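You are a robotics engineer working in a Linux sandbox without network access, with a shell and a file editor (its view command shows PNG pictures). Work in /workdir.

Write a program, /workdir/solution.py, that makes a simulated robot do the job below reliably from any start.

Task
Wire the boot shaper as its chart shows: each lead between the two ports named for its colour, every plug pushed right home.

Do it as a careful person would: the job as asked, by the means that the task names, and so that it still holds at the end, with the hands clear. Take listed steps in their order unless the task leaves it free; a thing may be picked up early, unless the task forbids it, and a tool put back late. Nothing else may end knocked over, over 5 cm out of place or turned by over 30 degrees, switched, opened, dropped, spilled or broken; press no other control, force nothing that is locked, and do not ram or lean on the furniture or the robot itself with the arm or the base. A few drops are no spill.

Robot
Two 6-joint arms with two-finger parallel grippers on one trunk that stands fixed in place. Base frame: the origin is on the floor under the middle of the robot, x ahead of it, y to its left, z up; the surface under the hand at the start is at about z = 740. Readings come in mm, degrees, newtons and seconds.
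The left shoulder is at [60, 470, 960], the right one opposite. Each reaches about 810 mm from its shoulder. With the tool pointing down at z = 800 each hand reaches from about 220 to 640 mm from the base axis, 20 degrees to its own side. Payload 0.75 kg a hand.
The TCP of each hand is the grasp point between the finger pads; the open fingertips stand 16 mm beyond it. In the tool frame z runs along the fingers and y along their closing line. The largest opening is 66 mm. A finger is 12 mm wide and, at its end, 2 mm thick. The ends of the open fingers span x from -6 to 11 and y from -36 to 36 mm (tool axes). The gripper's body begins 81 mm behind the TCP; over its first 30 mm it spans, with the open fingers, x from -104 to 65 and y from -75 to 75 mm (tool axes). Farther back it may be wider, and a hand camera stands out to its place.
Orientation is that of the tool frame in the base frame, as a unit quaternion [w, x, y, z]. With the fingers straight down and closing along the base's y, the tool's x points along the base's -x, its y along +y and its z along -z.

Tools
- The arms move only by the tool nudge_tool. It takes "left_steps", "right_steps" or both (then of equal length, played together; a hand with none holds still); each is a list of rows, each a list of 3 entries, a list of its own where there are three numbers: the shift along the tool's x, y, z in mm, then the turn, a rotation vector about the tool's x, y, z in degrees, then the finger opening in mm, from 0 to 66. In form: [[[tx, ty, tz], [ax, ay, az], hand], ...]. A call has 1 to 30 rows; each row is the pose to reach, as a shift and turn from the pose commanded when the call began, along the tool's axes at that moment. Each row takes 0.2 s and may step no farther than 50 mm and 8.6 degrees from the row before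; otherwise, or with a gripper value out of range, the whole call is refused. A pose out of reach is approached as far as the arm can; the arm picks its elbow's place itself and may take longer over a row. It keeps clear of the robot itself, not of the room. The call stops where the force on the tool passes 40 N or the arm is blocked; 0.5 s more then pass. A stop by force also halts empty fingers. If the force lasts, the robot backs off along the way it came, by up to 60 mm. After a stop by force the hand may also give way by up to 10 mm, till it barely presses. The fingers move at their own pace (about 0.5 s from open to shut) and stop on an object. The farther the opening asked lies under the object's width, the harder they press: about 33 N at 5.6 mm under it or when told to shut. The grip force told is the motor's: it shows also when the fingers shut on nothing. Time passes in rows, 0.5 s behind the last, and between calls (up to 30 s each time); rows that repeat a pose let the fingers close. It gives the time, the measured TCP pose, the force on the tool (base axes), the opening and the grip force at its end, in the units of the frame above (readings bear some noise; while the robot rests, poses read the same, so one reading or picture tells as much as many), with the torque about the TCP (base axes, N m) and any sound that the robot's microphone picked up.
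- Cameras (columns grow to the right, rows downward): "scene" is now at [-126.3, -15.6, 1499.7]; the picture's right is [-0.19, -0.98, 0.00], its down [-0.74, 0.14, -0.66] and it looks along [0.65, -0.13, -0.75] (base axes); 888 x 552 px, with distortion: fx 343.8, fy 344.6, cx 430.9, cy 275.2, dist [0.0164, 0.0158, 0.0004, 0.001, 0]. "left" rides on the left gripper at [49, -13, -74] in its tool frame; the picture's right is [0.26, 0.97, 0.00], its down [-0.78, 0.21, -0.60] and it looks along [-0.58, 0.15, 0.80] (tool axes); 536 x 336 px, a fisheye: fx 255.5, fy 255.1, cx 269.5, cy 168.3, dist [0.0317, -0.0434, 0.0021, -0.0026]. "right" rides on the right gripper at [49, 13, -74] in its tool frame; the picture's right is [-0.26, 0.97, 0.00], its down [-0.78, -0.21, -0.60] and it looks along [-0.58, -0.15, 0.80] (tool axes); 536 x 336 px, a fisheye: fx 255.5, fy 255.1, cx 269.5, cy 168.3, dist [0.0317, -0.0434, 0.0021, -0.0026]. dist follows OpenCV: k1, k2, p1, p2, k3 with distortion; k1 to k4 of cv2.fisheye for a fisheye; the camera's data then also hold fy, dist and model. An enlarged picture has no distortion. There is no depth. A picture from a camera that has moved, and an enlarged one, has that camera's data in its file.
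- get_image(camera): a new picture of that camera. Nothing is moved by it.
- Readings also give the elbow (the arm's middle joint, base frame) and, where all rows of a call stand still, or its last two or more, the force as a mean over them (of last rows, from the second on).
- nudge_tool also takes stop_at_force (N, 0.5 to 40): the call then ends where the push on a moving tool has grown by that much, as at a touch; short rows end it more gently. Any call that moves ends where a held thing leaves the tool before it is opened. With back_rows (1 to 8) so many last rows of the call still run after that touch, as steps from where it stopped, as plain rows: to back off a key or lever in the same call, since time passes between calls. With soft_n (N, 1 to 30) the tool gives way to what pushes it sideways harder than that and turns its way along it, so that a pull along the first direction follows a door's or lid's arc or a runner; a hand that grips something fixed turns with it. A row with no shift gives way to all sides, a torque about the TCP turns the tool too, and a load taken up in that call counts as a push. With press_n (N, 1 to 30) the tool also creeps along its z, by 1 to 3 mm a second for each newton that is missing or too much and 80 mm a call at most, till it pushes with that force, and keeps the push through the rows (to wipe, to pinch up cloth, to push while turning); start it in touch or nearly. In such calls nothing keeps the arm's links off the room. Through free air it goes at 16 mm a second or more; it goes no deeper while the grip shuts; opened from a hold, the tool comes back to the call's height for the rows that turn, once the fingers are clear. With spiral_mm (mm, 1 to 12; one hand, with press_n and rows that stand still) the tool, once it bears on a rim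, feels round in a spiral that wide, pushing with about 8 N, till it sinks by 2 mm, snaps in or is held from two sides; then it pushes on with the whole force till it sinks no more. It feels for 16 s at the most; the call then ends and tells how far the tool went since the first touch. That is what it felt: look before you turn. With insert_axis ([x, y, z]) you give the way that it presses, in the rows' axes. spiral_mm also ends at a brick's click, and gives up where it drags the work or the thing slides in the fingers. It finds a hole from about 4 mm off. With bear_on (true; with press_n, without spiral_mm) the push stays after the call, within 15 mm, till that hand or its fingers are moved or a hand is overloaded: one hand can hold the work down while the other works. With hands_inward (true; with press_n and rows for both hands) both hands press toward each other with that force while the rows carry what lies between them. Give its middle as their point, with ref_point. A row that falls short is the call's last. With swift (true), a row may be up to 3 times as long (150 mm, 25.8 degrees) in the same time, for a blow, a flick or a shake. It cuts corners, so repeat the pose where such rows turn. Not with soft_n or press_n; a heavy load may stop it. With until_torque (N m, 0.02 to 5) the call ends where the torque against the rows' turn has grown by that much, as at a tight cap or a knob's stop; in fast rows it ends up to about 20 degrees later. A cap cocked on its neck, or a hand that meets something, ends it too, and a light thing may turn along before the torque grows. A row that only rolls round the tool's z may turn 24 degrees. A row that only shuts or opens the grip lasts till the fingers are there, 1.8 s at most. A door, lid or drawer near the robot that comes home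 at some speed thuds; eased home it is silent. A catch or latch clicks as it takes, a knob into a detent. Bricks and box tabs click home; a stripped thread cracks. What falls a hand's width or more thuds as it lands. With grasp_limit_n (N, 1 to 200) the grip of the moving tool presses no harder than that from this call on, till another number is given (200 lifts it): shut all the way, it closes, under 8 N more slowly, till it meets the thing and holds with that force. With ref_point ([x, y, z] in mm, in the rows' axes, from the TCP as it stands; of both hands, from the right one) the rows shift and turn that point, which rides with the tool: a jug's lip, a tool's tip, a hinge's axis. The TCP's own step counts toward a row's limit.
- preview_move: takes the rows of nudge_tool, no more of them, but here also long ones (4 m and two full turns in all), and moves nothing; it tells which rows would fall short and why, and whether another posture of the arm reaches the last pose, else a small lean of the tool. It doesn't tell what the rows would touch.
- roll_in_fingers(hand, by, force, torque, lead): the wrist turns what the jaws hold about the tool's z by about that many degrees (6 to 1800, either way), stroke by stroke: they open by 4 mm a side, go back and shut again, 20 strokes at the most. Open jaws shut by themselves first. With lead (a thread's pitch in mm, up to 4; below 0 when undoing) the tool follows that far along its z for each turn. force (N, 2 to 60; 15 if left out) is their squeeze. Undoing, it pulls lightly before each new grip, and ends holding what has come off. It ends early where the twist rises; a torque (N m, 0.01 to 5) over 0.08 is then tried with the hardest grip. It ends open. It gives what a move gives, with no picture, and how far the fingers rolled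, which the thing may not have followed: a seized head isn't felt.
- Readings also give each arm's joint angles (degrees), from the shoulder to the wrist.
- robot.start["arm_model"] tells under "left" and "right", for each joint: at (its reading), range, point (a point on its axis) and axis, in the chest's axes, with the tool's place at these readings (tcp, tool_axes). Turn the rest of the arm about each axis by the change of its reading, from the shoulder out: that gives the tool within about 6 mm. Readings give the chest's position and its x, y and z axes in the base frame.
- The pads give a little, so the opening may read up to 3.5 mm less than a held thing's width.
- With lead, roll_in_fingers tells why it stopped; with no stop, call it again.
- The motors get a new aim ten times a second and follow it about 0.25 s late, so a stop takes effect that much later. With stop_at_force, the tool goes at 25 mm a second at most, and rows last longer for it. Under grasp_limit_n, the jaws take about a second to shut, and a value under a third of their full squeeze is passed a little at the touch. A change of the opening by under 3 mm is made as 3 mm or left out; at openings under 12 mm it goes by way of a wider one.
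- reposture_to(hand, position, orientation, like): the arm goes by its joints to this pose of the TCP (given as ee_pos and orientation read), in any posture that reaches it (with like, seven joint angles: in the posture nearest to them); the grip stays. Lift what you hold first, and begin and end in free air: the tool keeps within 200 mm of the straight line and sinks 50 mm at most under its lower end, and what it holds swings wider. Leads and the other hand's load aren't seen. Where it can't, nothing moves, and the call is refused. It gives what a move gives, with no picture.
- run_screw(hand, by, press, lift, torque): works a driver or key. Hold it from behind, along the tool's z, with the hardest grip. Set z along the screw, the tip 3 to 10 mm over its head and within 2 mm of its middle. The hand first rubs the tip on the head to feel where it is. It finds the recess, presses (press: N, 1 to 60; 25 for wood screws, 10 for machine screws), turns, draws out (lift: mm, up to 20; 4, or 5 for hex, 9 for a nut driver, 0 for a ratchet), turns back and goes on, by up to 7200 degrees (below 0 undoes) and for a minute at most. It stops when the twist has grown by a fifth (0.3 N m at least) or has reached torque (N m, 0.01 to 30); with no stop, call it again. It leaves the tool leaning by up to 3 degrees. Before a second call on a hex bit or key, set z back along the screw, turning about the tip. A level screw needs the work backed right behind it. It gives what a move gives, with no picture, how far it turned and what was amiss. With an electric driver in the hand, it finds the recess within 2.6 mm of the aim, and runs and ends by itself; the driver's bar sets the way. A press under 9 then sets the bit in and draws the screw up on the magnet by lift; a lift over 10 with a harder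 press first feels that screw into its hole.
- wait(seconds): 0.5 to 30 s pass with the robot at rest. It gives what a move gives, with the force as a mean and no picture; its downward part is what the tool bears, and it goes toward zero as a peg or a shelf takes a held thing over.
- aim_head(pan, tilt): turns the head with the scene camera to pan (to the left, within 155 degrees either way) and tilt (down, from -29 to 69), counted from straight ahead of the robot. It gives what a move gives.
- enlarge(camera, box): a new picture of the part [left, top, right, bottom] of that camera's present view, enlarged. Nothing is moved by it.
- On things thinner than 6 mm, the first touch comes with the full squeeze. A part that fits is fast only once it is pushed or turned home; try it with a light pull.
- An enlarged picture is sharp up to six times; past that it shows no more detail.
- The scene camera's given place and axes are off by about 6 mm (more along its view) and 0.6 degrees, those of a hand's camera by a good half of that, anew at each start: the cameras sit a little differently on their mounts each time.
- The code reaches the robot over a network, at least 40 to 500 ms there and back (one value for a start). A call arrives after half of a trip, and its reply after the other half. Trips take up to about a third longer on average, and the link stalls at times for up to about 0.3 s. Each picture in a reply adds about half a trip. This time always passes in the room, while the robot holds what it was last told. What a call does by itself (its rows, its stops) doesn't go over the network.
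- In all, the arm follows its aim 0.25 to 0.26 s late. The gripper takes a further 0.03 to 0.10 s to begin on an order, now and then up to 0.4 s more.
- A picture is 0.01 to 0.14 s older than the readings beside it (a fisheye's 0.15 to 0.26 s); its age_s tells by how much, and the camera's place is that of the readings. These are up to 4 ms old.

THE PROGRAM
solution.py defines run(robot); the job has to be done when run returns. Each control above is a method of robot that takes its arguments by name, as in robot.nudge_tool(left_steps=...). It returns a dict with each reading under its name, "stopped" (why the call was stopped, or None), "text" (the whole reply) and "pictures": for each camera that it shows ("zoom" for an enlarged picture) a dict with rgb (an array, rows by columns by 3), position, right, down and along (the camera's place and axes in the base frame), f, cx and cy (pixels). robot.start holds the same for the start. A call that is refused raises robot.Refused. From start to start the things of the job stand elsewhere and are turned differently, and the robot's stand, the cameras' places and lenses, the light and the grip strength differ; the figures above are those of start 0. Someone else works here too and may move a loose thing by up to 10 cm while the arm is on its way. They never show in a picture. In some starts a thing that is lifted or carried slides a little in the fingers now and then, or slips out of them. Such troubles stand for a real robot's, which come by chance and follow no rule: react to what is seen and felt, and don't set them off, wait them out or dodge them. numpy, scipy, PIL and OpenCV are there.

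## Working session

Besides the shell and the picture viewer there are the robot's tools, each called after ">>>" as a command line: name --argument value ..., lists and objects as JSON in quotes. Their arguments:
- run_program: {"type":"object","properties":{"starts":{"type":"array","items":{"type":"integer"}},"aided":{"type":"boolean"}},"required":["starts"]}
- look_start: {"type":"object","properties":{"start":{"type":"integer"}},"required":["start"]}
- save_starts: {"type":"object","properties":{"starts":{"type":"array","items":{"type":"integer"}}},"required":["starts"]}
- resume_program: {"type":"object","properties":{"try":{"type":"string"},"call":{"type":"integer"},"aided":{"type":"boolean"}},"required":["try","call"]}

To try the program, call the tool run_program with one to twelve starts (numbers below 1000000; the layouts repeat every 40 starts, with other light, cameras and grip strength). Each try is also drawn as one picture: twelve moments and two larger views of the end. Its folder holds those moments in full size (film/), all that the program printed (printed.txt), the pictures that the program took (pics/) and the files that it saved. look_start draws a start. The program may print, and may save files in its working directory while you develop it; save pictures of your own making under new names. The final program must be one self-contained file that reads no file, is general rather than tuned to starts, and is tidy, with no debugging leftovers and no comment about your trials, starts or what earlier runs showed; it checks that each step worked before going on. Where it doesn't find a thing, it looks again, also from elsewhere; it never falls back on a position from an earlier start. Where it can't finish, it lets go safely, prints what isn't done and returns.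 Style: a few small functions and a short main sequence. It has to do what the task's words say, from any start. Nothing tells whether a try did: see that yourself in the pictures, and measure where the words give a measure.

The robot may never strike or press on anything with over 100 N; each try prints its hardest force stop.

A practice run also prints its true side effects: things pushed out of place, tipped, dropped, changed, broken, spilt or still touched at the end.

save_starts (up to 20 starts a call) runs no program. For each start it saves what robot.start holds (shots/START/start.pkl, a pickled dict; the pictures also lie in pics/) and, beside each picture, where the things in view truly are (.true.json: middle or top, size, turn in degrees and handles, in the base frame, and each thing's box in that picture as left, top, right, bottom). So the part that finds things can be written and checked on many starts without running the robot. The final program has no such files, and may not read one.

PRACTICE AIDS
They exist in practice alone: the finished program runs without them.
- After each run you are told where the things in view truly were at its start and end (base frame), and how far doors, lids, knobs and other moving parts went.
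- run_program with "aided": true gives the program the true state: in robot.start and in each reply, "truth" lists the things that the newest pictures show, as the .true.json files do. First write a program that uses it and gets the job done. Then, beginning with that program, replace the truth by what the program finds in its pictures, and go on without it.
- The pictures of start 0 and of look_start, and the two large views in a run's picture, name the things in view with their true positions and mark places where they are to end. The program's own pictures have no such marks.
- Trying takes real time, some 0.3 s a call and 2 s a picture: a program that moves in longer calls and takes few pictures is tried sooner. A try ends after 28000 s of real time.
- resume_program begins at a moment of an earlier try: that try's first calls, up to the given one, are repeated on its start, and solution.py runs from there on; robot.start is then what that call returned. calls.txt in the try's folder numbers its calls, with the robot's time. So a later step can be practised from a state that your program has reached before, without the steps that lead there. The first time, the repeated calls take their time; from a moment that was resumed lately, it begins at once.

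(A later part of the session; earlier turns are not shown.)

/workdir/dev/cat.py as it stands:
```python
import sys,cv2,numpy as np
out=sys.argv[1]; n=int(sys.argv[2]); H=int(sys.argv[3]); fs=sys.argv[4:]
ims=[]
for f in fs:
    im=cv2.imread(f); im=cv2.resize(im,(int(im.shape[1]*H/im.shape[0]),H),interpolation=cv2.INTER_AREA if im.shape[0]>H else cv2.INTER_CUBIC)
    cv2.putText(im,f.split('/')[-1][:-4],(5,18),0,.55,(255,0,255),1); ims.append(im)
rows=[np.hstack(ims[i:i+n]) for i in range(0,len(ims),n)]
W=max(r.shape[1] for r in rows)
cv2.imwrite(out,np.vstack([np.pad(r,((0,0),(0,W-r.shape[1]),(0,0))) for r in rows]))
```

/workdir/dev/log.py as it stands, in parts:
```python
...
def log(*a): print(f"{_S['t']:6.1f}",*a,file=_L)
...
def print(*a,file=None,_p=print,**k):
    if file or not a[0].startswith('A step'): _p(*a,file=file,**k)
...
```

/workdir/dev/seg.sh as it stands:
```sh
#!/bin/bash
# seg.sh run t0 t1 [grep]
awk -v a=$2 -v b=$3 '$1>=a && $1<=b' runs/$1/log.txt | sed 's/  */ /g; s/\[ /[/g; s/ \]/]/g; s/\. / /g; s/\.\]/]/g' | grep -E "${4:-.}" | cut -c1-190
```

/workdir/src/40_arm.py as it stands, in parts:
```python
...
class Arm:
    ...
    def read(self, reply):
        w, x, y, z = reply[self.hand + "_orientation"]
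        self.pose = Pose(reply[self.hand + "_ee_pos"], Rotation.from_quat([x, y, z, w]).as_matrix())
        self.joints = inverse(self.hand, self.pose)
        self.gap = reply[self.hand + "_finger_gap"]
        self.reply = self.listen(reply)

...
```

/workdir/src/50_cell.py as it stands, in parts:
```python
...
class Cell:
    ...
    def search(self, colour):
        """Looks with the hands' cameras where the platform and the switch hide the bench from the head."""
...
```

>>> run_program --starts '[0,1,2,3,5,7]' --aided true

```text
start 0: the program ran to its end; ended at 210 s after 101 calls; force stops 0; side effects: none; picture: runs/031_start0/film.png
truly, at the start (base frame, mm): red lead middle [444.0, 217.0, 743.0]; red plug middle [387.0, 353.0, 747.0], turned -83.0 degrees; red plug middle [464.0, 67.0, 747.0], turned -72.0 degrees; green lead middle [460.0, -212.0, 744.0]; green plug middle [462.0, -58.0, 746.0], turned 117.0 degrees; green plug middle [376.0, -324.0, 746.0], turned 0.0 degrees; black lead middle [305.0, 131.0, 743.0]; black plug middle [258.0, 273.0, 746.0], turned -17.0 degrees; black plug middle [251.0, -7.0, 746.0], turned -166.0 degrees; yellow lead middle [329.0, -356.0, 743.0]; yellow plug middle [244.0, -239.0, 746.0], turned 1.0 degrees; yellow plug middle [326.0, -506.0, 746.0], turned -146.0 degrees; blue lead middle [455.0, -315.0, 743.0]; blue plug middle [379.0, -193.0, 747.0], turned -38.0 degrees; blue plug middle [485.0, -470.0, 747.0], turned -82.0 degrees
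truly, at the end (base frame, mm): red lead middle [516.0, 168.0, 809.0]; red plug middle [437.0, 279.0, 749.0], turned -27.0 degrees; red plug middle [532.0, 62.0, 789.0], turned 175.0 degrees; green lead middle [541.0, -25.0, 822.0]; green plug middle [441.0, -36.0, 754.0], turned -77.0 degrees; green plug middle [532.0, 6.0, 797.0], turned -169.0 degrees; black lead middle [305.0, 131.0, 743.0]; black plug middle [258.0, 273.0, 746.0], turned -17.0 degrees; black plug middle [251.0, -7.0, 746.0], turned -166.0 degrees; yellow lead middle [328.0, -356.0, 743.0]; yellow plug middle [244.0, -239.0, 746.0], turned -12.0 degrees; yellow plug middle [326.0, -506.0, 746.0], turned 39.0 degrees; blue lead middle [455.0, -315.0, 743.0]; blue plug middle [379.0, -193.0, 747.0], turned -38.0 degrees; blue plug middle [485.0, -470.0, 747.0], turned -82.0 degrees; pressure stud middle [267.0, 631.0, 758.0], turned -90.0 degrees
truly, parts that move: spares box lid flap turns from 90 (shut) to 0 (open) degrees: 0 at the start, 0 to 0 on the way, 0 at the end
Not done: the red lead is not home in LEFT FORM HEAT.
Not done: the blue lead is not home in RIGHT FORM HEAT.
Not done: the blue lead is not home in HEAT R.
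Not done: the yellow lead is not home in RIGHT FORM PROBE.
Not done: the yellow lead is not home in PROBE R.
Not done: the green lead is not home in LEFT FORM PROBE.
Not done: the black lead is not home in START SWITCH OUT.
Not done: the black lead is not home in START.

start 1: the program ran to its end; ended at 375 s after 194 calls; force stops 0; side effects: none; picture: runs/031_start1/film.png
truly, at the start (base frame, mm): red lead middle [518.0, 400.0, 743.0]; red plug middle [427.0, 519.0, 747.0], turned -59.0 degrees; red plug middle [523.0, 239.0, 747.0], turned -79.0 degrees; green lead middle [410.0, -222.0, 744.0]; green plug middle [355.0, -84.0, 746.0], turned -4.0 degrees; green plug middle [374.0, -366.0, 746.0], turned -87.0 degrees; black lead middle [453.0, 285.0, 743.0]; black plug middle [362.0, 404.0, 746.0], turned 2.0 degrees; black plug middle [447.0, 137.0, 746.0], turned -147.0 degrees; yellow lead middle [361.0, -267.0, 743.0]; yellow plug middle [303.0, -131.0, 746.0], turned 41.0 degrees; yellow plug middle [331.0, -411.0, 746.0], turned 132.0 degrees; blue lead middle [509.0, -202.0, 751.0]; blue plug middle [510.0, -48.0, 747.0], turned -71.0 degrees; blue plug middle [507.0, -344.0, 747.0], turned -77.0 degrees
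truly, at the end (base frame, mm): red lead middle [572.0, 239.0, 836.0]; red plug middle [582.0, 162.0, 789.0], turned 2.0 degrees; red plug middle [536.0, 200.0, 751.0], turned -148.0 degrees; green lead middle [410.0, -222.0, 744.0]; green plug middle [355.0, -84.0, 746.0], turned -4.0 degrees; green plug middle [374.0, -366.0, 746.0], turned -87.0 degrees; black lead middle [452.0, 286.0, 743.0]; black plug middle [362.0, 404.0, 746.0], turned -6.0 degrees; black plug middle [447.0, 137.0, 746.0], turned -178.0 degrees; yellow lead middle [361.0, -267.0, 743.0]; yellow plug middle [303.0, -131.0, 746.0], turned 41.0 degrees; yellow plug middle [331.0, -411.0, 746.0], turned 132.0 degrees; blue lead middle [509.0, -202.0, 751.0]; blue plug middle [510.0, -48.0, 747.0], turned -71.0 degrees; blue plug middle [507.0, -344.0, 747.0], turned -77.0 degrees; spares box lid flap middle [472.0, -627.0, 741.0], turned to 0.0 degrees (shut 90.0, open 0.0)
truly, parts that move: spares box lid flap turns from 90 (shut) to 0 (open) degrees: 0 at the start, 0 to 0 on the way, 0 at the end
Not done: the red lead is not home in LEFT FORM HEAT.
Not done: the blue lead is not home in RIGHT FORM HEAT.
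Not done: the blue lead is not home in HEAT R.
Not done: the yellow lead is not home in RIGHT FORM PROBE.
Not done: the yellow lead is not home in PROBE R.
Not done: the green lead is not home in LEFT FORM PROBE.
Not done: the green lead is not home in PROBE L.
Not done: the black lead is not home in START SWITCH OUT.
Not done: the black lead is not home in START.

start 2: the program ran to its end; ended at 160 s after 90 calls; force stops 0; side effects: none; picture: runs/031_start2/film.png
truly, at the start (base frame, mm): red lead middle [508.0, 321.0, 750.0]; red plug middle [548.0, 467.0, 747.0], turned -122.0 degrees; red plug middle [456.0, 186.0, 747.0], turned -132.0 degrees; green lead middle [509.0, -181.0, 761.0]; green plug middle [471.0, -38.0, 746.0], turned 119.0 degrees; green plug middle [476.0, -318.0, 746.0], turned -93.0 degrees; black lead middle [382.0, 298.0, 743.0]; black plug middle [346.0, 442.0, 746.0], turned -21.0 degrees; black plug middle [318.0, 163.0, 746.0], turned -170.0 degrees; yellow lead middle [392.0, -279.0, 743.0]; yellow plug middle [339.0, -141.0, 746.0], turned -12.0 degrees; yellow plug middle [351.0, -421.0, 746.0], turned -168.0 degrees; blue lead middle [490.0, -168.0, 744.0]; blue plug middle [527.0, -19.0, 747.0], turned -161.0 degrees; blue plug middle [537.0, -315.0, 747.0], turned 2.0 degrees
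truly, at the end (base frame, mm): red lead middle [579.0, 158.0, 817.0]; red plug middle [582.0, 162.0, 789.0], turned -1.0 degrees; red plug middle [471.0, 157.0, 752.0], turned 44.0 degrees; green lead middle [486.0, 126.0, 757.0]; green plug middle [474.0, 284.0, 746.0], turned 137.0 degrees; green plug middle [461.0, -25.0, 746.0], turned -51.0 degrees; black lead middle [382.0, 298.0, 743.0]; black plug middle [346.0, 442.0, 746.0], turned -18.0 degrees; black plug middle [318.0, 163.0, 746.0], turned -173.0 degrees; yellow lead middle [392.0, -279.0, 743.0]; yellow plug middle [339.0, -141.0, 746.0], turned -12.0 degrees; yellow plug middle [351.0, -421.0, 746.0], turned -168.0 degrees; blue lead middle [475.0, 35.0, 744.0]; blue plug middle [537.0, 162.0, 747.0], turned -138.0 degrees; blue plug middle [514.0, -104.0, 747.0], turned 46.0 degrees; spares box lid flap middle [472.0, -627.0, 741.0], turned to 0.0 degrees (shut 90.0, open 0.0)
truly, parts that move: spares box lid flap turns from 90 (shut) to 0 (open) degrees: 0 at the start, 0 to 0 on the way, 0 at the end
Not done: the red lead is not home in LEFT FORM HEAT.
Not done: the blue lead is not home in RIGHT FORM HEAT.
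Not done: the blue lead is not home in HEAT R.
Not done: the yellow lead is not home in RIGHT FORM PROBE.
Not done: the yellow lead is not home in PROBE R.
Not done: the green lead is not home in LEFT FORM PROBE.
Not done: the green lead is not home in PROBE L.
Not done: the black lead is not home in START SWITCH OUT.
Not done: the black lead is not home in START.

start 3: the program ran to its end; ended at 204 s after 119 calls; force stops 1, the hardest at 40 N; side effects: none; picture: runs/031_start3/film.png
truly, at the start (base frame, mm): red lead middle [454.0, 159.0, 744.0]; red plug middle [398.0, 298.0, 747.0], turned -42.0 degrees; red plug middle [417.0, 3.0, 747.0], turned -117.0 degrees; green lead middle [417.0, -275.0, 743.0]; green plug middle [420.0, -127.0, 746.0], turned -31.0 degrees; green plug middle [326.0, -391.0, 746.0], turned 71.0 degrees; black lead middle [442.0, 260.0, 743.0]; black plug middle [391.0, 400.0, 746.0], turned -13.0 degrees; black plug middle [392.0, 120.0, 746.0], turned -167.0 degrees; yellow lead middle [318.0, -319.0, 743.0]; yellow plug middle [237.0, -204.0, 746.0], turned 12.0 degrees; yellow plug middle [323.0, -470.0, 746.0], turned -179.0 degrees; blue lead middle [407.0, -341.0, 745.0]; blue plug middle [462.0, -198.0, 747.0], turned -158.0 degrees; blue plug middle [433.0, -493.0, 747.0], turned -23.0 degrees
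truly, at the end (base frame, mm): red lead middle [454.0, 159.0, 744.0]; red plug middle [398.0, 298.0, 747.0], turned -42.0 degrees; red plug middle [417.0, 3.0, 747.0], turned -117.0 degrees; green lead middle [415.0, -275.0, 743.0]; green plug middle [419.0, -127.0, 746.0], turned 7.0 degrees; green plug middle [326.0, -391.0, 746.0], turned 153.0 degrees; black lead middle [442.0, 260.0, 743.0]; black plug middle [391.0, 400.0, 746.0], turned -13.0 degrees; black plug middle [392.0, 120.0, 746.0], turned -167.0 degrees; yellow lead middle [486.0, -169.0, 794.0]; yellow plug middle [362.0, -186.0, 746.0], turned -7.0 degrees; yellow plug middle [529.0, -234.0, 799.0], turned 179.0 degrees; blue lead middle [506.0, -102.0, 782.0]; blue plug middle [556.0, -190.0, 749.0], turned -104.0 degrees; blue plug middle [532.0, -112.0, 792.0], turned -179.0 degrees; pressure stud middle [267.0, 681.0, 758.0], turned -90.0 degrees
truly, parts that move: spares box lid flap turns from 90 (shut) to 0 (open) degrees: 0 at the start, 0 to 0 on the way, 0 at the end
Not done: the red lead is not home in LEFT FORM HEAT.
Not done: the red lead is not home in HEAT L.
Not done: the blue lead is not home in RIGHT FORM HEAT.
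Not done: the yellow lead is not home in PROBE R.
Not done: the green lead is not home in LEFT FORM PROBE.
Not done: the green lead is not home in PROBE L.
Not done: the black lead is not home in START SWITCH OUT.
Not done: the black lead is not home in START.

start 5: the program ran to its end; ended at 350 s after 204 calls; force stops 2, the hardest at 40 N; side effects: none; picture: runs/031_start5/film.png
truly, at the start (base frame, mm): red lead middle [425.0, 297.0, 744.0]; red plug middle [458.0, 447.0, 747.0], turned -154.0 degrees; red plug middle [481.0, 152.0, 747.0], turned -9.0 degrees; green lead middle [359.0, -86.0, 743.0]; green plug middle [283.0, 40.0, 746.0], turned -1.0 degrees; green plug middle [345.0, -233.0, 746.0], turned -159.0 degrees; black lead middle [351.0, 402.0, 743.0]; black plug middle [298.0, 541.0, 746.0], turned -14.0 degrees; black plug middle [303.0, 261.0, 746.0], turned -164.0 degrees; yellow lead middle [295.0, -87.0, 743.0]; yellow plug middle [228.0, 44.0, 746.0], turned -6.0 degrees; yellow plug middle [270.0, -233.0, 746.0], turned -162.0 degrees; blue lead middle [455.0, -132.0, 745.0]; blue plug middle [431.0, 19.0, 747.0], turned 162.0 degrees; blue plug middle [451.0, -277.0, 747.0], turned -79.0 degrees
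truly, at the end (base frame, mm): red lead middle [552.0, 171.0, 811.0]; red plug middle [532.0, 212.0, 789.0], turned -1.0 degrees; red plug middle [464.0, 235.0, 759.0], turned 75.0 degrees; green lead middle [431.0, 119.0, 744.0]; green plug middle [375.0, 260.0, 746.0], turned 65.0 degrees; green plug middle [378.0, -22.0, 746.0], turned -138.0 degrees; black lead middle [351.0, 402.0, 743.0]; black plug middle [298.0, 541.0, 746.0], turned -6.0 degrees; black plug middle [303.0, 261.0, 746.0], turned -167.0 degrees; yellow lead middle [295.0, -87.0, 743.0]; yellow plug middle [228.0, 44.0, 746.0], turned -3.0 degrees; yellow plug middle [270.0, -233.0, 746.0], turned -163.0 degrees; blue lead middle [455.0, -132.0, 745.0]; blue plug middle [431.0, 19.0, 747.0], turned 177.0 degrees; blue plug middle [451.0, -277.0, 747.0], turned -79.0 degrees; spares box lid flap middle [422.0, -577.0, 741.0], turned to 0.0 degrees (shut 90.0, open 0.0)
truly, parts that move: spares box lid flap turns from 90 (shut) to 0 (open) degrees: 0 at the start, 0 to 0 on the way, 0 at the end
Not done: the red lead is not home in LEFT FORM HEAT.
Not done: the blue lead is not home in RIGHT FORM HEAT.
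Not done: the blue lead is not home in HEAT R.
Not done: the yellow lead is not home in RIGHT FORM PROBE.
Not done: the yellow lead is not home in PROBE R.
Not done: the green lead is not home in LEFT FORM PROBE.
Not done: the green lead is not home in PROBE L.
Not done: the black lead is not home in START SWITCH OUT.
Not done: the black lead is not home in START.

start 7: the program ran to its end; ended at 292 s after 156 calls; force stops 1, the hardest at 40 N; side effects: none; picture: runs/031_start7/film.png
truly, at the start (base frame, mm): red lead middle [508.0, 384.0, 750.0]; red plug middle [562.0, 528.0, 747.0], turned -125.0 degrees; red plug middle [456.0, 252.0, 747.0], turned -117.0 degrees; green lead middle [402.0, -144.0, 744.0]; green plug middle [373.0, 1.0, 746.0], turned -166.0 degrees; green plug middle [339.0, -277.0, 746.0], turned 179.0 degrees; black lead middle [436.0, 282.0, 743.0]; black plug middle [330.0, 386.0, 746.0], turned 12.0 degrees; black plug middle [451.0, 134.0, 746.0], turned -142.0 degrees; yellow lead middle [382.0, -217.0, 743.0]; yellow plug middle [304.0, -92.0, 746.0], turned 171.0 degrees; yellow plug middle [369.0, -364.0, 746.0], turned -164.0 degrees; blue lead middle [522.0, -74.0, 743.0]; blue plug middle [511.0, 86.0, 747.0], turned -93.0 degrees; blue plug middle [525.0, -210.0, 747.0], turned -106.0 degrees
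truly, at the end (base frame, mm): red lead middle [567.0, 184.0, 815.0]; red plug middle [582.0, 212.0, 791.0], turned -3.0 degrees; red plug middle [448.0, 215.0, 750.0], turned -104.0 degrees; green lead middle [589.0, 81.0, 812.0]; green plug middle [582.0, 156.0, 800.0], turned -31.0 degrees; green plug middle [504.0, -7.0, 752.0], turned -118.0 degrees; black lead middle [436.0, 282.0, 743.0]; black plug middle [330.0, 386.0, 746.0], turned 12.0 degrees; black plug middle [451.0, 134.0, 746.0], turned 164.0 degrees; yellow lead middle [382.0, -217.0, 743.0]; yellow plug middle [304.0, -92.0, 746.0], turned -10.0 degrees; yellow plug middle [369.0, -364.0, 746.0], turned 133.0 degrees; blue lead middle [522.0, -74.0, 743.0]; blue plug middle [511.0, 86.0, 747.0], turned -93.0 degrees; blue plug middle [525.0, -210.0, 747.0], turned -106.0 degrees; spares box lid flap middle [472.0, -577.0, 741.0], turned to 0.0 degrees (shut 90.0, open 0.0)
truly, parts that move: spares box lid flap turns from 90 (shut) to 0 (open) degrees: 0 at the start, 0 to 0 on the way, 0 at the end
Not done: the red lead is not home in LEFT FORM HEAT.
Not done: the blue lead is not home in RIGHT FORM HEAT.
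Not done: the blue lead is not home in HEAT R.
Not done: the yellow lead is not home in RIGHT FORM PROBE.
Not done: the yellow lead is not home in PROBE R.
Not done: the green lead is not home in LEFT FORM PROBE.
Not done: the black lead is not home in START SWITCH OUT.
Not done: the black lead is not home in START.
```

```bash
cd /workdir; python dev/sum.py -v runs/031_*; dev/seg.sh 031_start1 50 230 'look|push|DRAWN|SWEEP|NECK|MODE|INSERTED|!|ENTERED' | sed 's/pad.*disc d/ /; s/lean.*tz/tz/' | cut -c1-130 | head -70
```

```text
== runs/031_start0 2/10 D12 P21 | 208.8 END real 406
   15 v003 red L (460,68 y-78) t55/0 c0 -> HEAT L OK e1 p2
   97 v015 gre R (362,-332 y-108) t72/0 c0 -> (283,-431 y-115 p10) PROBE L OK e2 p1
== runs/031_start1 1/10 P27ds! D118ds! | 374.3 END real 740
   15 v003 red L (440,506 y108) t72/0 c0 -> (332,573 y121 p10) HEAT L DRAWN True SWEEP e2 p7 !! the plug or the port is not to be seen
   188 v029 red L (337,573 y108) t55/0 c0 -> HEAT L DRAWN True SWEEP OK e1 p18
== runs/031_start2 1/10 P15n R | 159.5 END real 308
   12 v003 red L (536,465 y66) t72/0 c0 -> (316,559 y111 p10) HEAT L NECK OK e1 p5
   111 v020 gre L (476,-38 y90) t55/180 c0 -> (480,284 y90)
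== runs/031_start3 2/10 P15 D24* | 203.1 END real 398
   13 v003 blu R (437,-494 y-96) t72/0 c0 -> (274,-529 y-136 p10) HEAT R OK e1 p5
   115 v020 yel R (323,-470 y-72) t55/0 c0 -> RIGHTF PROBE [40N] OK e2 p4
== runs/031_start5 1/10 P110ds! P118dsds!* | 349.8 END real 911
   12 v003 red L (463,438 y96) t90/0 c26 -> (295,632 y112 p10) HEAT L DRAWN True SWEEP OK e1 p10
   147 v027 gre L (281,40 y102) t90/0 c0 -> (378,273 y101 p10) PROBE L DRAWN True SWEEP [40N] [40N] DRAWN True SWEEP e1 p18 !! the plug or the port is not to be seen
== runs/031_start7 2/10 P14 P316n* | 291.6 END real 615
   12 v003 red L (577,540 y78) t72/0 c0 -> (342,611 y112 p10) HEAT L OK e1 p4
   111 v017 gre L (366,-18 y84) t90/0 c0 -> (431,-71 y-23 p10) PROBE L [40N] NECK OK e3 p16
 70.6 look v008   [0.3 1.6 -0] 100 tip [-88.1 36.5] gap 58.0 tz []
 76.7 look v009   [-2.6 5.5 0.7] 98 tip [-9.2 -2.9] gap 39.7 tz [(829, 1)]
 79.3 look v010   [-0.4 0.6 -0.4] 100 tip [1.5 -1.7] gap 33.8 tz [(823, 1)]
 81.7 look v011   [0.6 -0.5 0.9] 100 tip [-1.3 0.3] gap 32.3 tz [(822, 1)]
 84.1 look v012   [-0.3 0.2 -0.4] 100 tip [1.7 -0.7] gap 34.5 tz [(824, 0)]
 86.3 look v013   [0.2 -0.3 0.4] 100 tip [-1.3 -2.3] gap 34.0 tz [(823, 1)]
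 92.6 push [0 0 -6] err [1.1 -3.5 7.3] F [7.9, -5.8, 1.9] g 13.9
 92.6 look v014   [-0.3 0.4 -0.7] 100 tip [3.5 -4] gap 29.9 tz [(819, 1)]
 95.2 look v015   [0.5 -0.6 0.8] 100 tip [-1 1.7] gap 29.7 tz [(819, 3)]
 97.3 look v016   [-0 -0.1 0.1] 100 tip [-1.4 0.5] gap 30.7 tz [(820, 3)]
 99.6 look v017   [0.2 0.1 0.2] 100 tip [-4.2 -0.5] gap 32.0 tz [(821, 3)]
 101.8 look v018   [-1.1 0.9 -1.5] 100 tip [1.9 -0.9] gap 35.8 tz [(825, 1)]
 108.0 push [0 0 -6] err [0.8 0 -3.2] F [1.2, 1.1, -2.9] g 13.9
 108.0 look v019   [0.7 0 0.3] 100 tip [2.2 0.3] gap 18.8 tz [(808, 0)]
 108.0 ENTERED True az 0 q [-42 41 92 93 33 -120]
 108.0 MODE 1 True
 112.8 push [-1 0 -15] err [0 0.1 -4.7] F [7.1, -3.8, -8.5] g 13.9
 112.8 look v020   [0.1 -0.1 -0.1] 100 tip [3 0.3] gap 3.4 tz [(792, 1)]
 117.7 ! heard: snap
 117.7 push [-1 0 -21] err [0.1 -0 -0.6] F [-4.8, 5.1, -0.1] g 13.9
 119.3 look v021   [0.3 -0 -0.2] 100 tip [2.4 0.3] gap 0.0 tz [(789, 1)]
 124.2 push [0 0 12] err [0.4 -0.2 1.8] F [-2.3, 2.0, -16.6] g 13.9
 125.8 look v022   [0 0.1 0.1] 100 tip [2.7 0.4] gap 1.9 tz [(791, 0)]
 129.8 push [0 0 21] err [1.2 -0.3 4.2] F [0.3, -4.6, -23.7] g 13.9
 131.5 look v023   [-0 -0 0.2] 100 tip [3.4 0.7] gap 5.7 tz [(795, 1)]
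 135.4 push [0 0 25] err [1 -0.6 5.6] F [-2.0, -2.6, -26.0] g 13.9
 137.1 look v024   [-0 0.2 -0.3] 100 tip [3.4 0.7] gap 11.5 tz [(801, 2)]
 140.7 ! stopped in row 10 (left hand): the arm was blocked
 140.7 push [0 0 29] err [1.1 -0.6 4.3] F [-0.6, -0.9, 0.9] g 13.9
 142.3 look v025   [-0.1 0 0] 100 tip [2.7 0.7] gap 15.9 tz [(805, 4)]
 145.4 ! heard: pop | stopped in row 8 (left hand): the arm was blocked
 145.4 push [0 0 32] err [0.4 -0.4 2.3] F [1.4, -0.5, -1.0] g 13.9
 147.0 look v026   [-0 -0 -0] 100 tip [2.9 0.8] gap 19.0 tz [(808, 4)]
 149.8 look v027   [-0.3 0.7 -0.1] 100 tip [1.2 -4.3] gap 50.3 tz [(839, 2), (750, 77)]
 149.8 DRAWN True
 149.8 SWEEP
 152.6 look v028   [-13.6 -12.5 25.5] 31 tip [21.1 11.6] gap 23.7 tz [(838, 2), (750, 77)]
 222.4 look v034   [-0 1.8 0] 100 tip [-91.6 33.8] gap 61.6 tz []
 228.8 look v035   [-1.9 4.6 2.2] 98 tip [-8.9 -2.3] gap 41.1 tz [(830, 0)]
```

```bash
cd /workdir && dev/seg.sh 031_start1 139 186 | sed 's/pad.*disc d/ /; s/lean.*tz/tz/' | cut -c1-170; echo; dev/seg.sh 031_start5 225 350 | sed 's/pad.*disc d/ /; s/lean.*tz/tz/' | cut -c1-150
```

```text
 140.7 ! stopped in row 10 (left hand): the arm was blocked
 140.7 push [0 0 29] err [1.1 -0.6 4.3] F [-0.6, -0.9, 0.9] g 13.9
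 142.3 look v025   [-0.1 0 0] 100 tip [2.7 0.7] gap 15.9 tz [(805, 4)]
 145.4 ! heard: pop | stopped in row 8 (left hand): the arm was blocked
 145.4 push [0 0 32] err [0.4 -0.4 2.3] F [1.4, -0.5, -1.0] g 13.9
 147.0 look v026   [-0 -0 -0] 100 tip [2.9 0.8] gap 19.0 tz [(808, 4)]
 149.8 move 4 [569.9 155.6 857.2] err [3 -3.3 12.2] rot [-0.4 -1.1 0.2] sag [-0.1 -1.3 -0.5 -0.1 0.4 0.1] touch
 149.8 look v027   [-0.3 0.7 -0.1] 100 tip [1.2 -4.3] gap 50.3 tz [(839, 2), (750, 77)]
 149.8 DRAWN True
 149.8 SWEEP
 152.6 move 4 [571.4 158.6 855.1] err [4.7 -1.2 15.3] rot [-1 -1.2 0.5] sag [-0.1 -0.5 -0.1 0.2 0.2 -0.1] 
 152.6 SEEK [0, 27, 27, 31]
 152.6 look v028   [-13.6 -12.5 25.5] 31 tip [21.1 11.6] gap 23.7 tz [(838, 2), (750, 77)]
 156.1 RECOVER Trouble('the plug or the port is not to be seen')
 168.9 grip 0 4 -> 14.6 5.9 [349.9 545 772.3]
 177.8 down [334.2 567.8 747.1] err [-3.9 5 -8.1] F [-2.1, -4.6, 12.5] dt 8.9 g 15.0
 179.5 grip 28 200 -> 27.5 0.1 [335.4 569 747.4]
 181.8 TROUBLE Trouble('the plug or the port is not to be seen')

 227.3 push [0 7 -15] err [0 -0.1 2.7] F [-5.6, 4.5, 3.0] g 11.3
 227.3 look v040   [0.1 -0.2 -0.1] 72 tip [0.1 -0] gap 5.3 tz [(802, 4)]
 231.0 push [0 -7 -15] err [-0.1 -0.7 2.8] F [0.0, 1.1, 2.3] g 11.3
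 231.0 look v041   [-0.1 -0.1 0.1] 72 tip [-0.1 -0] gap 5.2 tz [(802, 4)]
 235.1 push [0 0 -21] err [0.2 -1 3.3] F [-4.7, 1.8, 4.4] g 11.3
 235.1 look v042   [0.2 -0.1 -0.1] 73 tip [-0.1 -0] gap 5.2 tz [(802, 4)]
 239.3 push [1 0 -25] err [-0.2 -0.4 3.5] F [-1.6, 2.5, 2.6] g 11.3
 239.3 look v043   [-0.3 0.2 0.2] 71 tip [0.2 -0] gap 5.0 tz [(802, 4)]
 243.8 ! heard: snap
 243.8 push [1 0 -29] err [-1.7 -0.7 -3] F [0.4, 2.1, -2.4] g 11.3
 245.0 look v044   [-0.1 -0.1 -0.1] 64 tip [-0.2 1.4] gap 0.8 tz [(797, 0)]
 248.8 push [0 0 12] err [0 -0.2 2] F [-1.3, 2.6, -17.5] g 11.3
 250.0 look v045   [0.3 -0 0.1] 62 tip [2.2 1.6] gap 2.7 tz [(799, 1)]
 253.1 ! heard: pop
 253.1 push [0 0 21] err [10.1 -10 42.1] F [-1.5, 0.5, -5.6] g 11.3
 254.3 SEEK [86, 86, 86, 86]
 254.3 look v046   [-0.1 0.3 0.6] 86 tip [10.3 -11.2] gap 45.3 tz [(843, 3)]
 256.9 SEEK [73, 73, 73, 73]
 256.9 look v047   [-0.2 -0.7 -0.5] 73 tip [-0.3 -0.3] gap 21.3 tz [(818, 0)]
 256.9 DRAWN True
 256.9 SWEEP
 258.5 SEEK [68, 57, 68, 55]
 258.5 look v048   [0.2 -0.2 0.6] 68 tip [-1.6 0.4] gap 14.8 tz [(812, 1)]
 260.1 SEEK [69, 99, 69, 59]
 260.1 look v049   [23 23 5.1] 99 tip [-23.3 -23.9] gap 9.6 tz [(813, 0)]
 263.1 look v050   [0.6 -0.1 2.9] 98 tip [-0.4 -0.4] gap 11.7 tz [(817, 5)]
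 271.2 look v051   [1.3 -0.8 6.9] 100 tip [-0.6 1.1] gap 19.3 tz [(833, 12)]
 273.1 look v052   [0.7 -0.3 2.9] 100 tip [-0.6 0.6] gap 13.4 tz [(831, 23)]
 277.8 push [0 0 -6] err [-3.5 1.3 -10.4] F [-3.4, 3.4, -5.4] g 11.3
 277.8 look v053   [0 0 0] 0 tip [0.4 1.4] gap -5.3 tz [(813, 32)]
 277.8 ENTERED True az 0 q [-37 41 81 40 37 -66]
 277.8 MODE 1 False
 281.6 push [-7 0 -13] err [-3.9 -2.1 -3.6] F [2.5, -5.1, -2.3] g 11.3
 281.6 look v054   [0 0 0] 0 tip [-2.3 -0.4] gap -12.7 tz [(807, 33)]
 285.7 push [-10 0 -18] err [1.1 -1.9 2.6] F [6.9, -6.3, -0.2] g 11.3
 285.7 look v055   [0 0 0] 0 tip [-2.5 -0.4] gap -12.6 tz [(807, 34)]
 290.0 push [-12 1 -22] err [1.3 -1.8 2.9] F [7.6, -7.8, 0.2] g 11.3
 290.0 look v056   [0 0 0] 0 tip [-2.8 -0.1] gap -12.8 tz [(807, 35)]
 292.5 ! stopped in row 9 (left hand): F passed its limit at 40 N 
 292.5 push [-14 1 -25] err [-3.6 -1.1 -5.4] F [-3.5, 1.3, 1.1] g 11.3
 292.5 look v057   [0 0 0] 0 tip [-4.3 0.6] gap -23.2 tz [(801, 56)]
 294.8 ! stopped in row 8 (left hand): F passed its limit at 40 N 
 294.8 push [-16 1 -28] err [1.7 -1.2 4.3] F [-2.0, 1.5, 2.3] g 11.3
 294.8 look v058   [0 0 0] 0 tip [-5.4 0.6] gap -22.5 tz [(801, 55)]
 298.6 push [0 0 12] err [11 -8.4 38.3] F [1.3, -1.0, -7.0] g 11.3
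 299.8 look v059   [0.8 -0.3 3] 98 tip [-15.9 -9.4] gap 15.9 tz [(842, 52)]
 301.9 move 4 [582.8 170.8 856.3] err [3.3 -3.1 14.1] rot [-0.6 -1 0.4] sag [-0 -1.5 -0.8 -0.4 0.3 0.6] touch
 301.9 look v060   [-0.6 -0.3 4.2] 99 tip [-6.9 -3] gap 35.1 tz [(854, 44)]
 301.9 DRAWN True
 301.9 SWEEP
 304.0 move 4 [579.1 170.3 853.9] err [4 -3.5 15.2] rot [-0.8 -1.3 0.3] sag [0.1 -0.8 -0.1 -0 -0.1 0.3] 
 304.0 look v061   [-3.3 -0.5 -1.6] 97 tip [-3.8 -2.9] gap 35.3 tz [(851, 38)]
 306.1 move 4 [572 172.1 844.1] err [1.4 -1.1 6.9] rot [-0.1 -0.4 0] sag [0.1 -0.4 0.1 0.4 -0.2 -0.3] 
 306.1 look v062   [-3.1 -0.8 -4.3] 99 tip [-0.6 -0.6] gap 28.9 tz [(841, 34)]
 314.4 look v063   [-2.1 -0.1 -3.6] 93 tip [4.2 2.1] gap 30.6 tz [(839, 21)]
 316.3 look v064   [-1.1 0.1 -5.1] 98 tip [1.4 -1] gap 23.6 tz [(829, 19)]
 317.9 SEEK [58, 99, 97, 99]
 317.9 look v065   [-6.3 -15.6 -6.6] 99 tip [5.2 16.7] gap 23.0 tz [(823, 12)]
 320.2 SEEK [49, 40, 43, 47]
 320.2 look v066   [-2 -5 3.1] 49 tip [3.2 6.3] gap 15.4 tz [(818, 5)]
 322.4 RECOVER Trouble('the plug or the port is not to be seen')
 334.7 grip 0 4 -> 12.0 5.7 [386.2 242.6 773.3]
 339.1 down [380.7 260 758.6] err [0.5 -0.4 3.4] F [-6.4, 5.6, -2.2] dt 4.4 g 12.0
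 341.3 grip 25 200 -> 25.1 0.0 [380.8 259.9 758.6]
 343.3 TROUBLE Trouble('the plug or the port is not to be seen')
 349.8 END real 911
```

```bash
cd /workdir && dev/seg.sh 031_start7 175 292 | sed 's/rot.*disc d/ /' | cut -c1-160; python dev/cat.py tmp/a.png 4 420 runs/031_start1/v02[5-8]*.jpg
```

```text
 175.6 SEEK [85, 85, 83, 84]
 175.6 look v024 pad [-5.8 0.8 -0.5] tilt 62   [-1.3 -0.5 0.3] 85 tip [1.1 -0.1] gap 15.3 lean [0 1] tz [(812, 1)]
 178.3 move 5 [585.2 168.1 826] err [1.5 0.9 7.2] rot [0.1 -0.7 -0.1] sag [0.1 -1.4 -0.3 0.5 0.1 -0.3] touch
 181.1 push [0 0 -6] err [1.5 0.1 6.6] F [-7.0, 3.3, 3.0] g 11.1
 181.1 look v025 pad [-5.3 0.7 -2.7] tilt 61   [-0.3 0.1 -0] 85 tip [0.9 -0.1] gap 13.1 lean [-2 0] tz [(810, 1)]
 183.0 SEEK [84, 84, 83, 85]
 183.0 look v026 pad [-4.2 0.7 -4.1] tilt 60   [0.7 0.1 -0.5] 85 tip [-1 -0.4] gap 15.5 lean [-1 0] tz [(811, 3)]
 185.7 move 5 [588.8 166.1 825.6] err [0.8 -1.4 8.6] rot [0.2 -1.1 -0.7] sag [0.1 -1.8 -0.1 0.5 0 -0.3] touch
 188.4 push [0 0 -6] err [0.4 0 4.7] F [0.0, -1.4, -1.4] g 11.1
 188.4 look v027 pad [-5.4 1 -0.8] tilt 68   [-1 0.2 0.2] 84 tip [0.2 0.1] gap 9.6 lean [8 0] tz [(807, 8)]
 192.5 push [0 0 -14] err [0.2 -0.1 3.1] F [1.9, -2.0, -2.1] g 11.1
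 192.5 look v028 pad [-5.2 0.5 -0.8] tilt 69   [-0.1 -0.6 0.3] 84 tip [-0.8 0.1] gap 7.9 lean [9 0] tz [(805, 8)]
 192.5 ENTERED True az 0 q [-39 44 90 103 33 -131]
 192.5 MODE 3 True
 196.6 push [0 0 -15] err [0.4 -0.1 5.2] F [-5.9, 2.1, 3.1] g 11.1
 196.6 look v029 pad [-5.3 0.6 -0.8] tilt 70   [0.1 0.1 -0.2] 85 tip [-0.9 -0] gap 7.8 lean [10 -1] tz [(805, 9)]
 200.7 push [0 0 -15] err [0.4 0 5.3] F [2.1, -1.4, 1.2] g 11.1
 200.7 look v030 pad [-5.1 0.7 -0.8] tilt 71   [0.2 0.2 0.1] 84 tip [-0.8 0] gap 7.8 lean [10 -1] tz [(805, 9)]
 204.7 push [7 0 -15] err [0.5 0.1 5.4] F [-6.2, 4.7, 3.2] g 11.1
 204.7 look v031 pad [-5.2 0.7 -0.6] tilt 70   [-0 -0 -0.1] 85 tip [-0.7 0] gap 7.8 lean [10 -1] tz [(805, 9)]
 208.8 push [-7 0 -15] err [0.4 0 5.4] F [-0.5, -2.0, -1.3] g 11.1
 208.8 look v032 pad [-5.3 0.8 -0.7] tilt 70   [-0.3 0.1 -0] 85 tip [-0.3 0] gap 7.7 lean [9 -1] tz [(805, 9)]
 212.8 push [0 7 -15] err [0.2 0.9 5] F [-2.2, 2.9, -0.4] g 11.1
 212.8 look v033 pad [-4.9 0.6 -0.8] tilt 69   [-0.1 0.1 0.1] 84 tip [0.1 0] gap 7.6 lean [9 1] tz [(805, 9)]
 216.8 push [0 -7 -15] err [0.2 -0.4 5.2] F [-3.5, 3.0, 1.2] g 11.1
 216.8 look v034 pad [-4.9 0.7 -0.4] tilt 70   [0.3 -0.2 -0] 85 tip [-0.4 0] gap 7.6 lean [10 -1] tz [(805, 9)]
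 221.2 push [0 -1 -21] err [0.4 -0.1 5.9] F [-10.0, 4.5, 3.7] g 11.1
 221.2 look v035 pad [-4.9 0.6 -0.4] tilt 70   [0.1 -0.1 -0] 85 tip [0.2 0.1] gap 7.5 lean [9 -1] tz [(804, 9)]
 226.1 push [0 -1 -25] err [0.7 0.1 6.3] F [-6.8, 3.9, 3.1] g 11.1
 226.1 look v036 pad [-4.5 0.8 -0.6] tilt 70   [-0.1 0.2 0.1] 85 tip [0.5 0.1] gap 7.4 lean [9 0] tz [(804, 9)]
 228.9 ! stopped in row 8 (left hand): F passed its limit at 40 N 
 228.9 push [0 -1 -29] err [0.7 0.1 7] F [-4.2, 1.3, 1.0] g 11.1
 228.9 look v037 pad [-4.7 0.8 -0.4] tilt 69   [0.2 -0.1 -0.3] 85 tip [0.6 0.1] gap 7.4 lean [9 -1] tz [(804, 9)]
 234.0 push [0 -1 -32] err [0.5 0.1 7.4] F [0.8, -0.4, -5.6] g 11.1
 234.0 look v038 pad [-4.4 0.8 -0.4] tilt 69   [-0.1 -0 0.1] 85 tip [0.6 0.1] gap 7.4 lean [9 0] tz [(804, 9)]
 239.2 push [0 -1 -32] err [0.4 0.1 7.5] F [0.7, -2.8, -5.6] g 11.1
 239.2 look v039 pad [-3.9 0.8 -0.5] tilt 69   [0 -0.1 0.3] 86 tip [0.7 0.1] gap 7.5 lean [8 0] tz [(804, 9)]
 241.1 NECK
 242.6 grip 24 200 -> 24.3 0.0 [589.8 166.6 821.8]
 244.5 move 4 [593.2 169.1 848.7] err [2.7 0.9 8.9] rot [-0.5 -0.7 -0.3] sag [-0.2 -1.1 -0.3 -0.1 0.2 0] 
 244.5 look v040 pad [-34.5 -1.5 -11.9] tilt 72   [-0.2 1.4 -0.3] 54 tip [-3.5 -2.8] gap 9.0 lean [3 2] tz [(805, 3)]
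 246.7 move 3 [582.2 167.1 851.5] err [1.3 -0.9 10.1] rot [-0.8 -0.9 0.4] sag [-0.1 -1.1 -0.2 0.1 -0.1 0.1] 
 246.7 look v041 pad [-37 0.4 -5.1] tilt 66   [0.2 -1.5 0.4] 51 tip [-0.8 -0.3] gap 8.0 lean [-4 0] tz [(805, 3)]
 248.9 move 3 [578.9 167.1 848.4] err [1 -0.5 7.6] rot [-0.3 -0.7 0.1] sag [-0.1 -0.6 -0.2 -0 -0.1 0.1] 
 248.9 look v042 pad [-33.4 0.2 -4.2] tilt 62   [0.1 0.2 0.3] 70 tip [0.5 -0.1] gap 8.2 lean [-7 0] tz [(805, 3)]
 251.0 look v043 pad [-31.9 1.3 -3.5] tilt 60   [0 0.5 -0.2] 82 tip [1.8 0] gap 8.1 lean [-9 0] tz [(805, 3)]
 253.0 grip 0 200 -> 2.1 32.9 [576.1 166.5 845.8]
 253.0 look v044 pad [-31 0 -1.3] tilt 62   [0 -0.1 0.3] 80 tip [0.2 0.1] gap 8.3 lean [-7 -2] tz [(805, 3)]
 253.0 MODE 3 False
 256.8 push [0 0 -15] err [0.5 0.2 2.3] F [-1.5, 1.6, 0.2] g 2.1
 256.8 look v045 pad [-30.5 -1.2 -4.2] tilt 63   [0.1 0 -0.1] 82 tip [-3.2 -0.3] gap 5.0 lean [-6 -2] tz [(801, 2)]
 261.2 ! heard: snap
 261.2 push [0 -1 -21] err [1 1.4 -0.5] F [-2.8, 3.5, -0.4] g 2.1
 262.5 look v046 pad [-31.7 -1.6 -4.9] tilt 61   [-0.1 0.1 -0.1] 80 tip [-1.4 0] gap 0.1 lean [-8 -1] tz [(797, 2)]
 267.0 push [0 0 6] err [0.5 0.6 1.4] F [-1.2, 1.1, -2.1] g 2.1
 268.4 look v047 pad [-32.7 -2.4 -7.1] tilt 61   [-0 0 0.1] 79 tip [-2.5 -0.4] gap 0.1 lean [-8 0] tz [(797, 1)]
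 272.0 push [0 0 9] err [0.3 -0.3 0.3] F [0.8, -1.2, -3.0] g 2.1
 273.3 look v048 pad [-32.5 -2.4 -6.5] tilt 62   [-0 -0.3 0.1] 80 tip [-3.4 -0.5] gap 0.4 lean [-7 -1] tz [(798, 1)]
 276.9 push [0 0 12] err [0.6 -0.4 2.2] F [4.9, -4.8, -2.7] g 2.1
 278.2 look v049 pad [-32.3 -2.3 -6] tilt 64   [-0.5 -0.1 0.1] 82 tip [-4.1 -0.6] gap 2.5 lean [-5 -1] tz [(800, 0)]
 280.2 grip 25 200 -> 24.9 0.1 [578.4 167.6 841.7]
 282.3 INSERTED PROBE L True true [582, 156, 800]t0 [504, -7, 752]t66
 291.6 END real 615
```

```bash
cd /workdir && python dev/cat.py tmp/a.png 5 420 runs/031_start1/v02[6-8]*.jpg runs/031_start5/v04[6-9]*.jpg runs/031_start5/v050*.jpg runs/031_start7/v024*.jpg runs/031_start7/v044*.jpg; python - <<'E'
import glob,re
for d in sorted(glob.glob('runs/02[6-9]_*')+glob.glob('runs/03*')):
    L=open(d+'/log.txt').read().split('\n'); k=0
    for i,l in enumerate(L):
        p=l.split()
        if len(p)<3: continue
        if p[1]=='port': k=0
        if p[1]=='look':
            k+=1
            if 'SEEK' in L[i-1]:
                s=eval(L[i-1].split('SEEK')[1]); dd=[float(x) for x in re.search(r'disc d \[(.*?)\]',l).group(1).split()]
                if max(s[1:])>s[0]+3: print(d[5:],p[2],'look#',k,s,dd)
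E
python dev/sum.py runs/030_* | grep == | cut -c1-200
```

```text
027_start1 v009 look# 2 [14, 98, 98, 98] [-6.6, 7.1, 1.9]
027_start1 v099 look# 2 [28, 100, 100, 100] [-2.4, 10.3, -0.4]
027_start10 v051 look# 2 [27, 100, 100, 100] [3.7, -3.4, 9.0]
027_start10 v074 look# 2 [71, 92, 100, 100] [5.7, -2.9, 10.7]
027_start12 v089 look# 3 [89, 89, 93, 92] [0.9, -0.1, -0.0]
027_start3 v101 look# 2 [23, 100, 100, 100] [12.2, 4.6, 4.6]
027_start6 v040 look# 2 [35, 84, 91, 100] [7.1, 10.4, 8.0]
027_start6 v055 look# 2 [31, 100, 100, 100] [4.1, 9.3, 3.5]
027_start8 v009 look# 2 [12, 86, 85, 86] [-6.2, 12.2, -3.6]
027_start8 v024 look# 2 [10, 100, 100, 100] [-6.2, 9.8, -2.5]
027_start9 v046 look# 2 [27, 100, 100, 100] [-4.7, 14.1, 8.8]
027_start9 v101 look# 2 [26, 100, 100, 100] [-7.3, -9.0, 7.2]
029_start3 v133 look# 2 [45, 86, 86, 70] [4.4, 2.7, 9.2]
030_start24 v027 look# 10 [73, 79, 79, 72] [1.7, 0.7, -1.4]
030_start24 v033 look# 16 [75, 79, 75, 73] [3.2, 1.2, -2.4]
031_start1 v028 look# 21 [0, 27, 27, 31] [-13.6, -12.5, 25.5]
031_start2 v008 look# 1 [82, 87, 85, 88] [-0.5, 1.4, 0.5]
031_start5 v049 look# 18 [69, 99, 69, 59] [23.0, 23.0, 5.1]
031_start5 v065 look# 34 [58, 99, 97, 99] [-6.3, -15.6, -6.6]
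== runs/030_start11 7/10 D13* D11 P21 P14 P12 R D21 D! D126nnn!* P11 R! R! P! P! D! P! | 1204.0 CAPPED1204.0 END real 2633
== runs/030_start13 6/10 P12 T* D11 P11 P12 P12 D! T P11 P19ssss! D18ssss! D17ssss! P18ssss! D17ssss! P27ssss! P17ssss! | 2023.5 CAPPED2023.5 END real 4454
== runs/030_start14 10/10 D12 R P11 D11 P14* D11 D11 P14 P11 D11 D116n* | 907.7 END real 1929
== runs/030_start15 10/10 D11 D24s! D11* P12 P12 R P11 P11 D15 D11 D11 | 845.9 END real 1835
== runs/030_start16 10/10 P12 R P11 D13s! P12 P12 D11 P11 P13 D11* D11 | 877.1 END real 1823
== runs/030_start17 10/10 D12 P21 D21 P13 D12 D11 P11 P14 D11 P11 | 777.0 END real 1694
== runs/030_start19 10/10 T D12 D11 D212sssss!* P11 D12 D12* T D14s! D11 P22 T D11 D27* | 1103.6 END real 2453
== runs/030_start20 10/10 D11 D11 R! Daa! D21 D12 D13 T D11 P11! D12 P22 P11 P11 | 1078.6 END real 2278
== runs/030_start21 10/10 D14 P11 D13s! P112ssss! D15s! D11 T D11 P21 D12 T D11 P17ssss! D16ss! | 1356.7 END real 3440
== runs/030_start23 10/10 P12 P11 D211sn! Paa! Paa! D14 D14 D11 P13 P11 D21 P16ss! | 1266.0 END real 2557
== runs/030_start24 10/10 D11 P76s! P! R! R! P11s! P13 P12* T* D14ss!* P12 D11 D11 P11 | 1136.8 END real 2595
== runs/030_start25 10/10 D14 P12 P11 P14 P12 D11 D13 P12 D12 P11 | 890.3 END real 1856
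```

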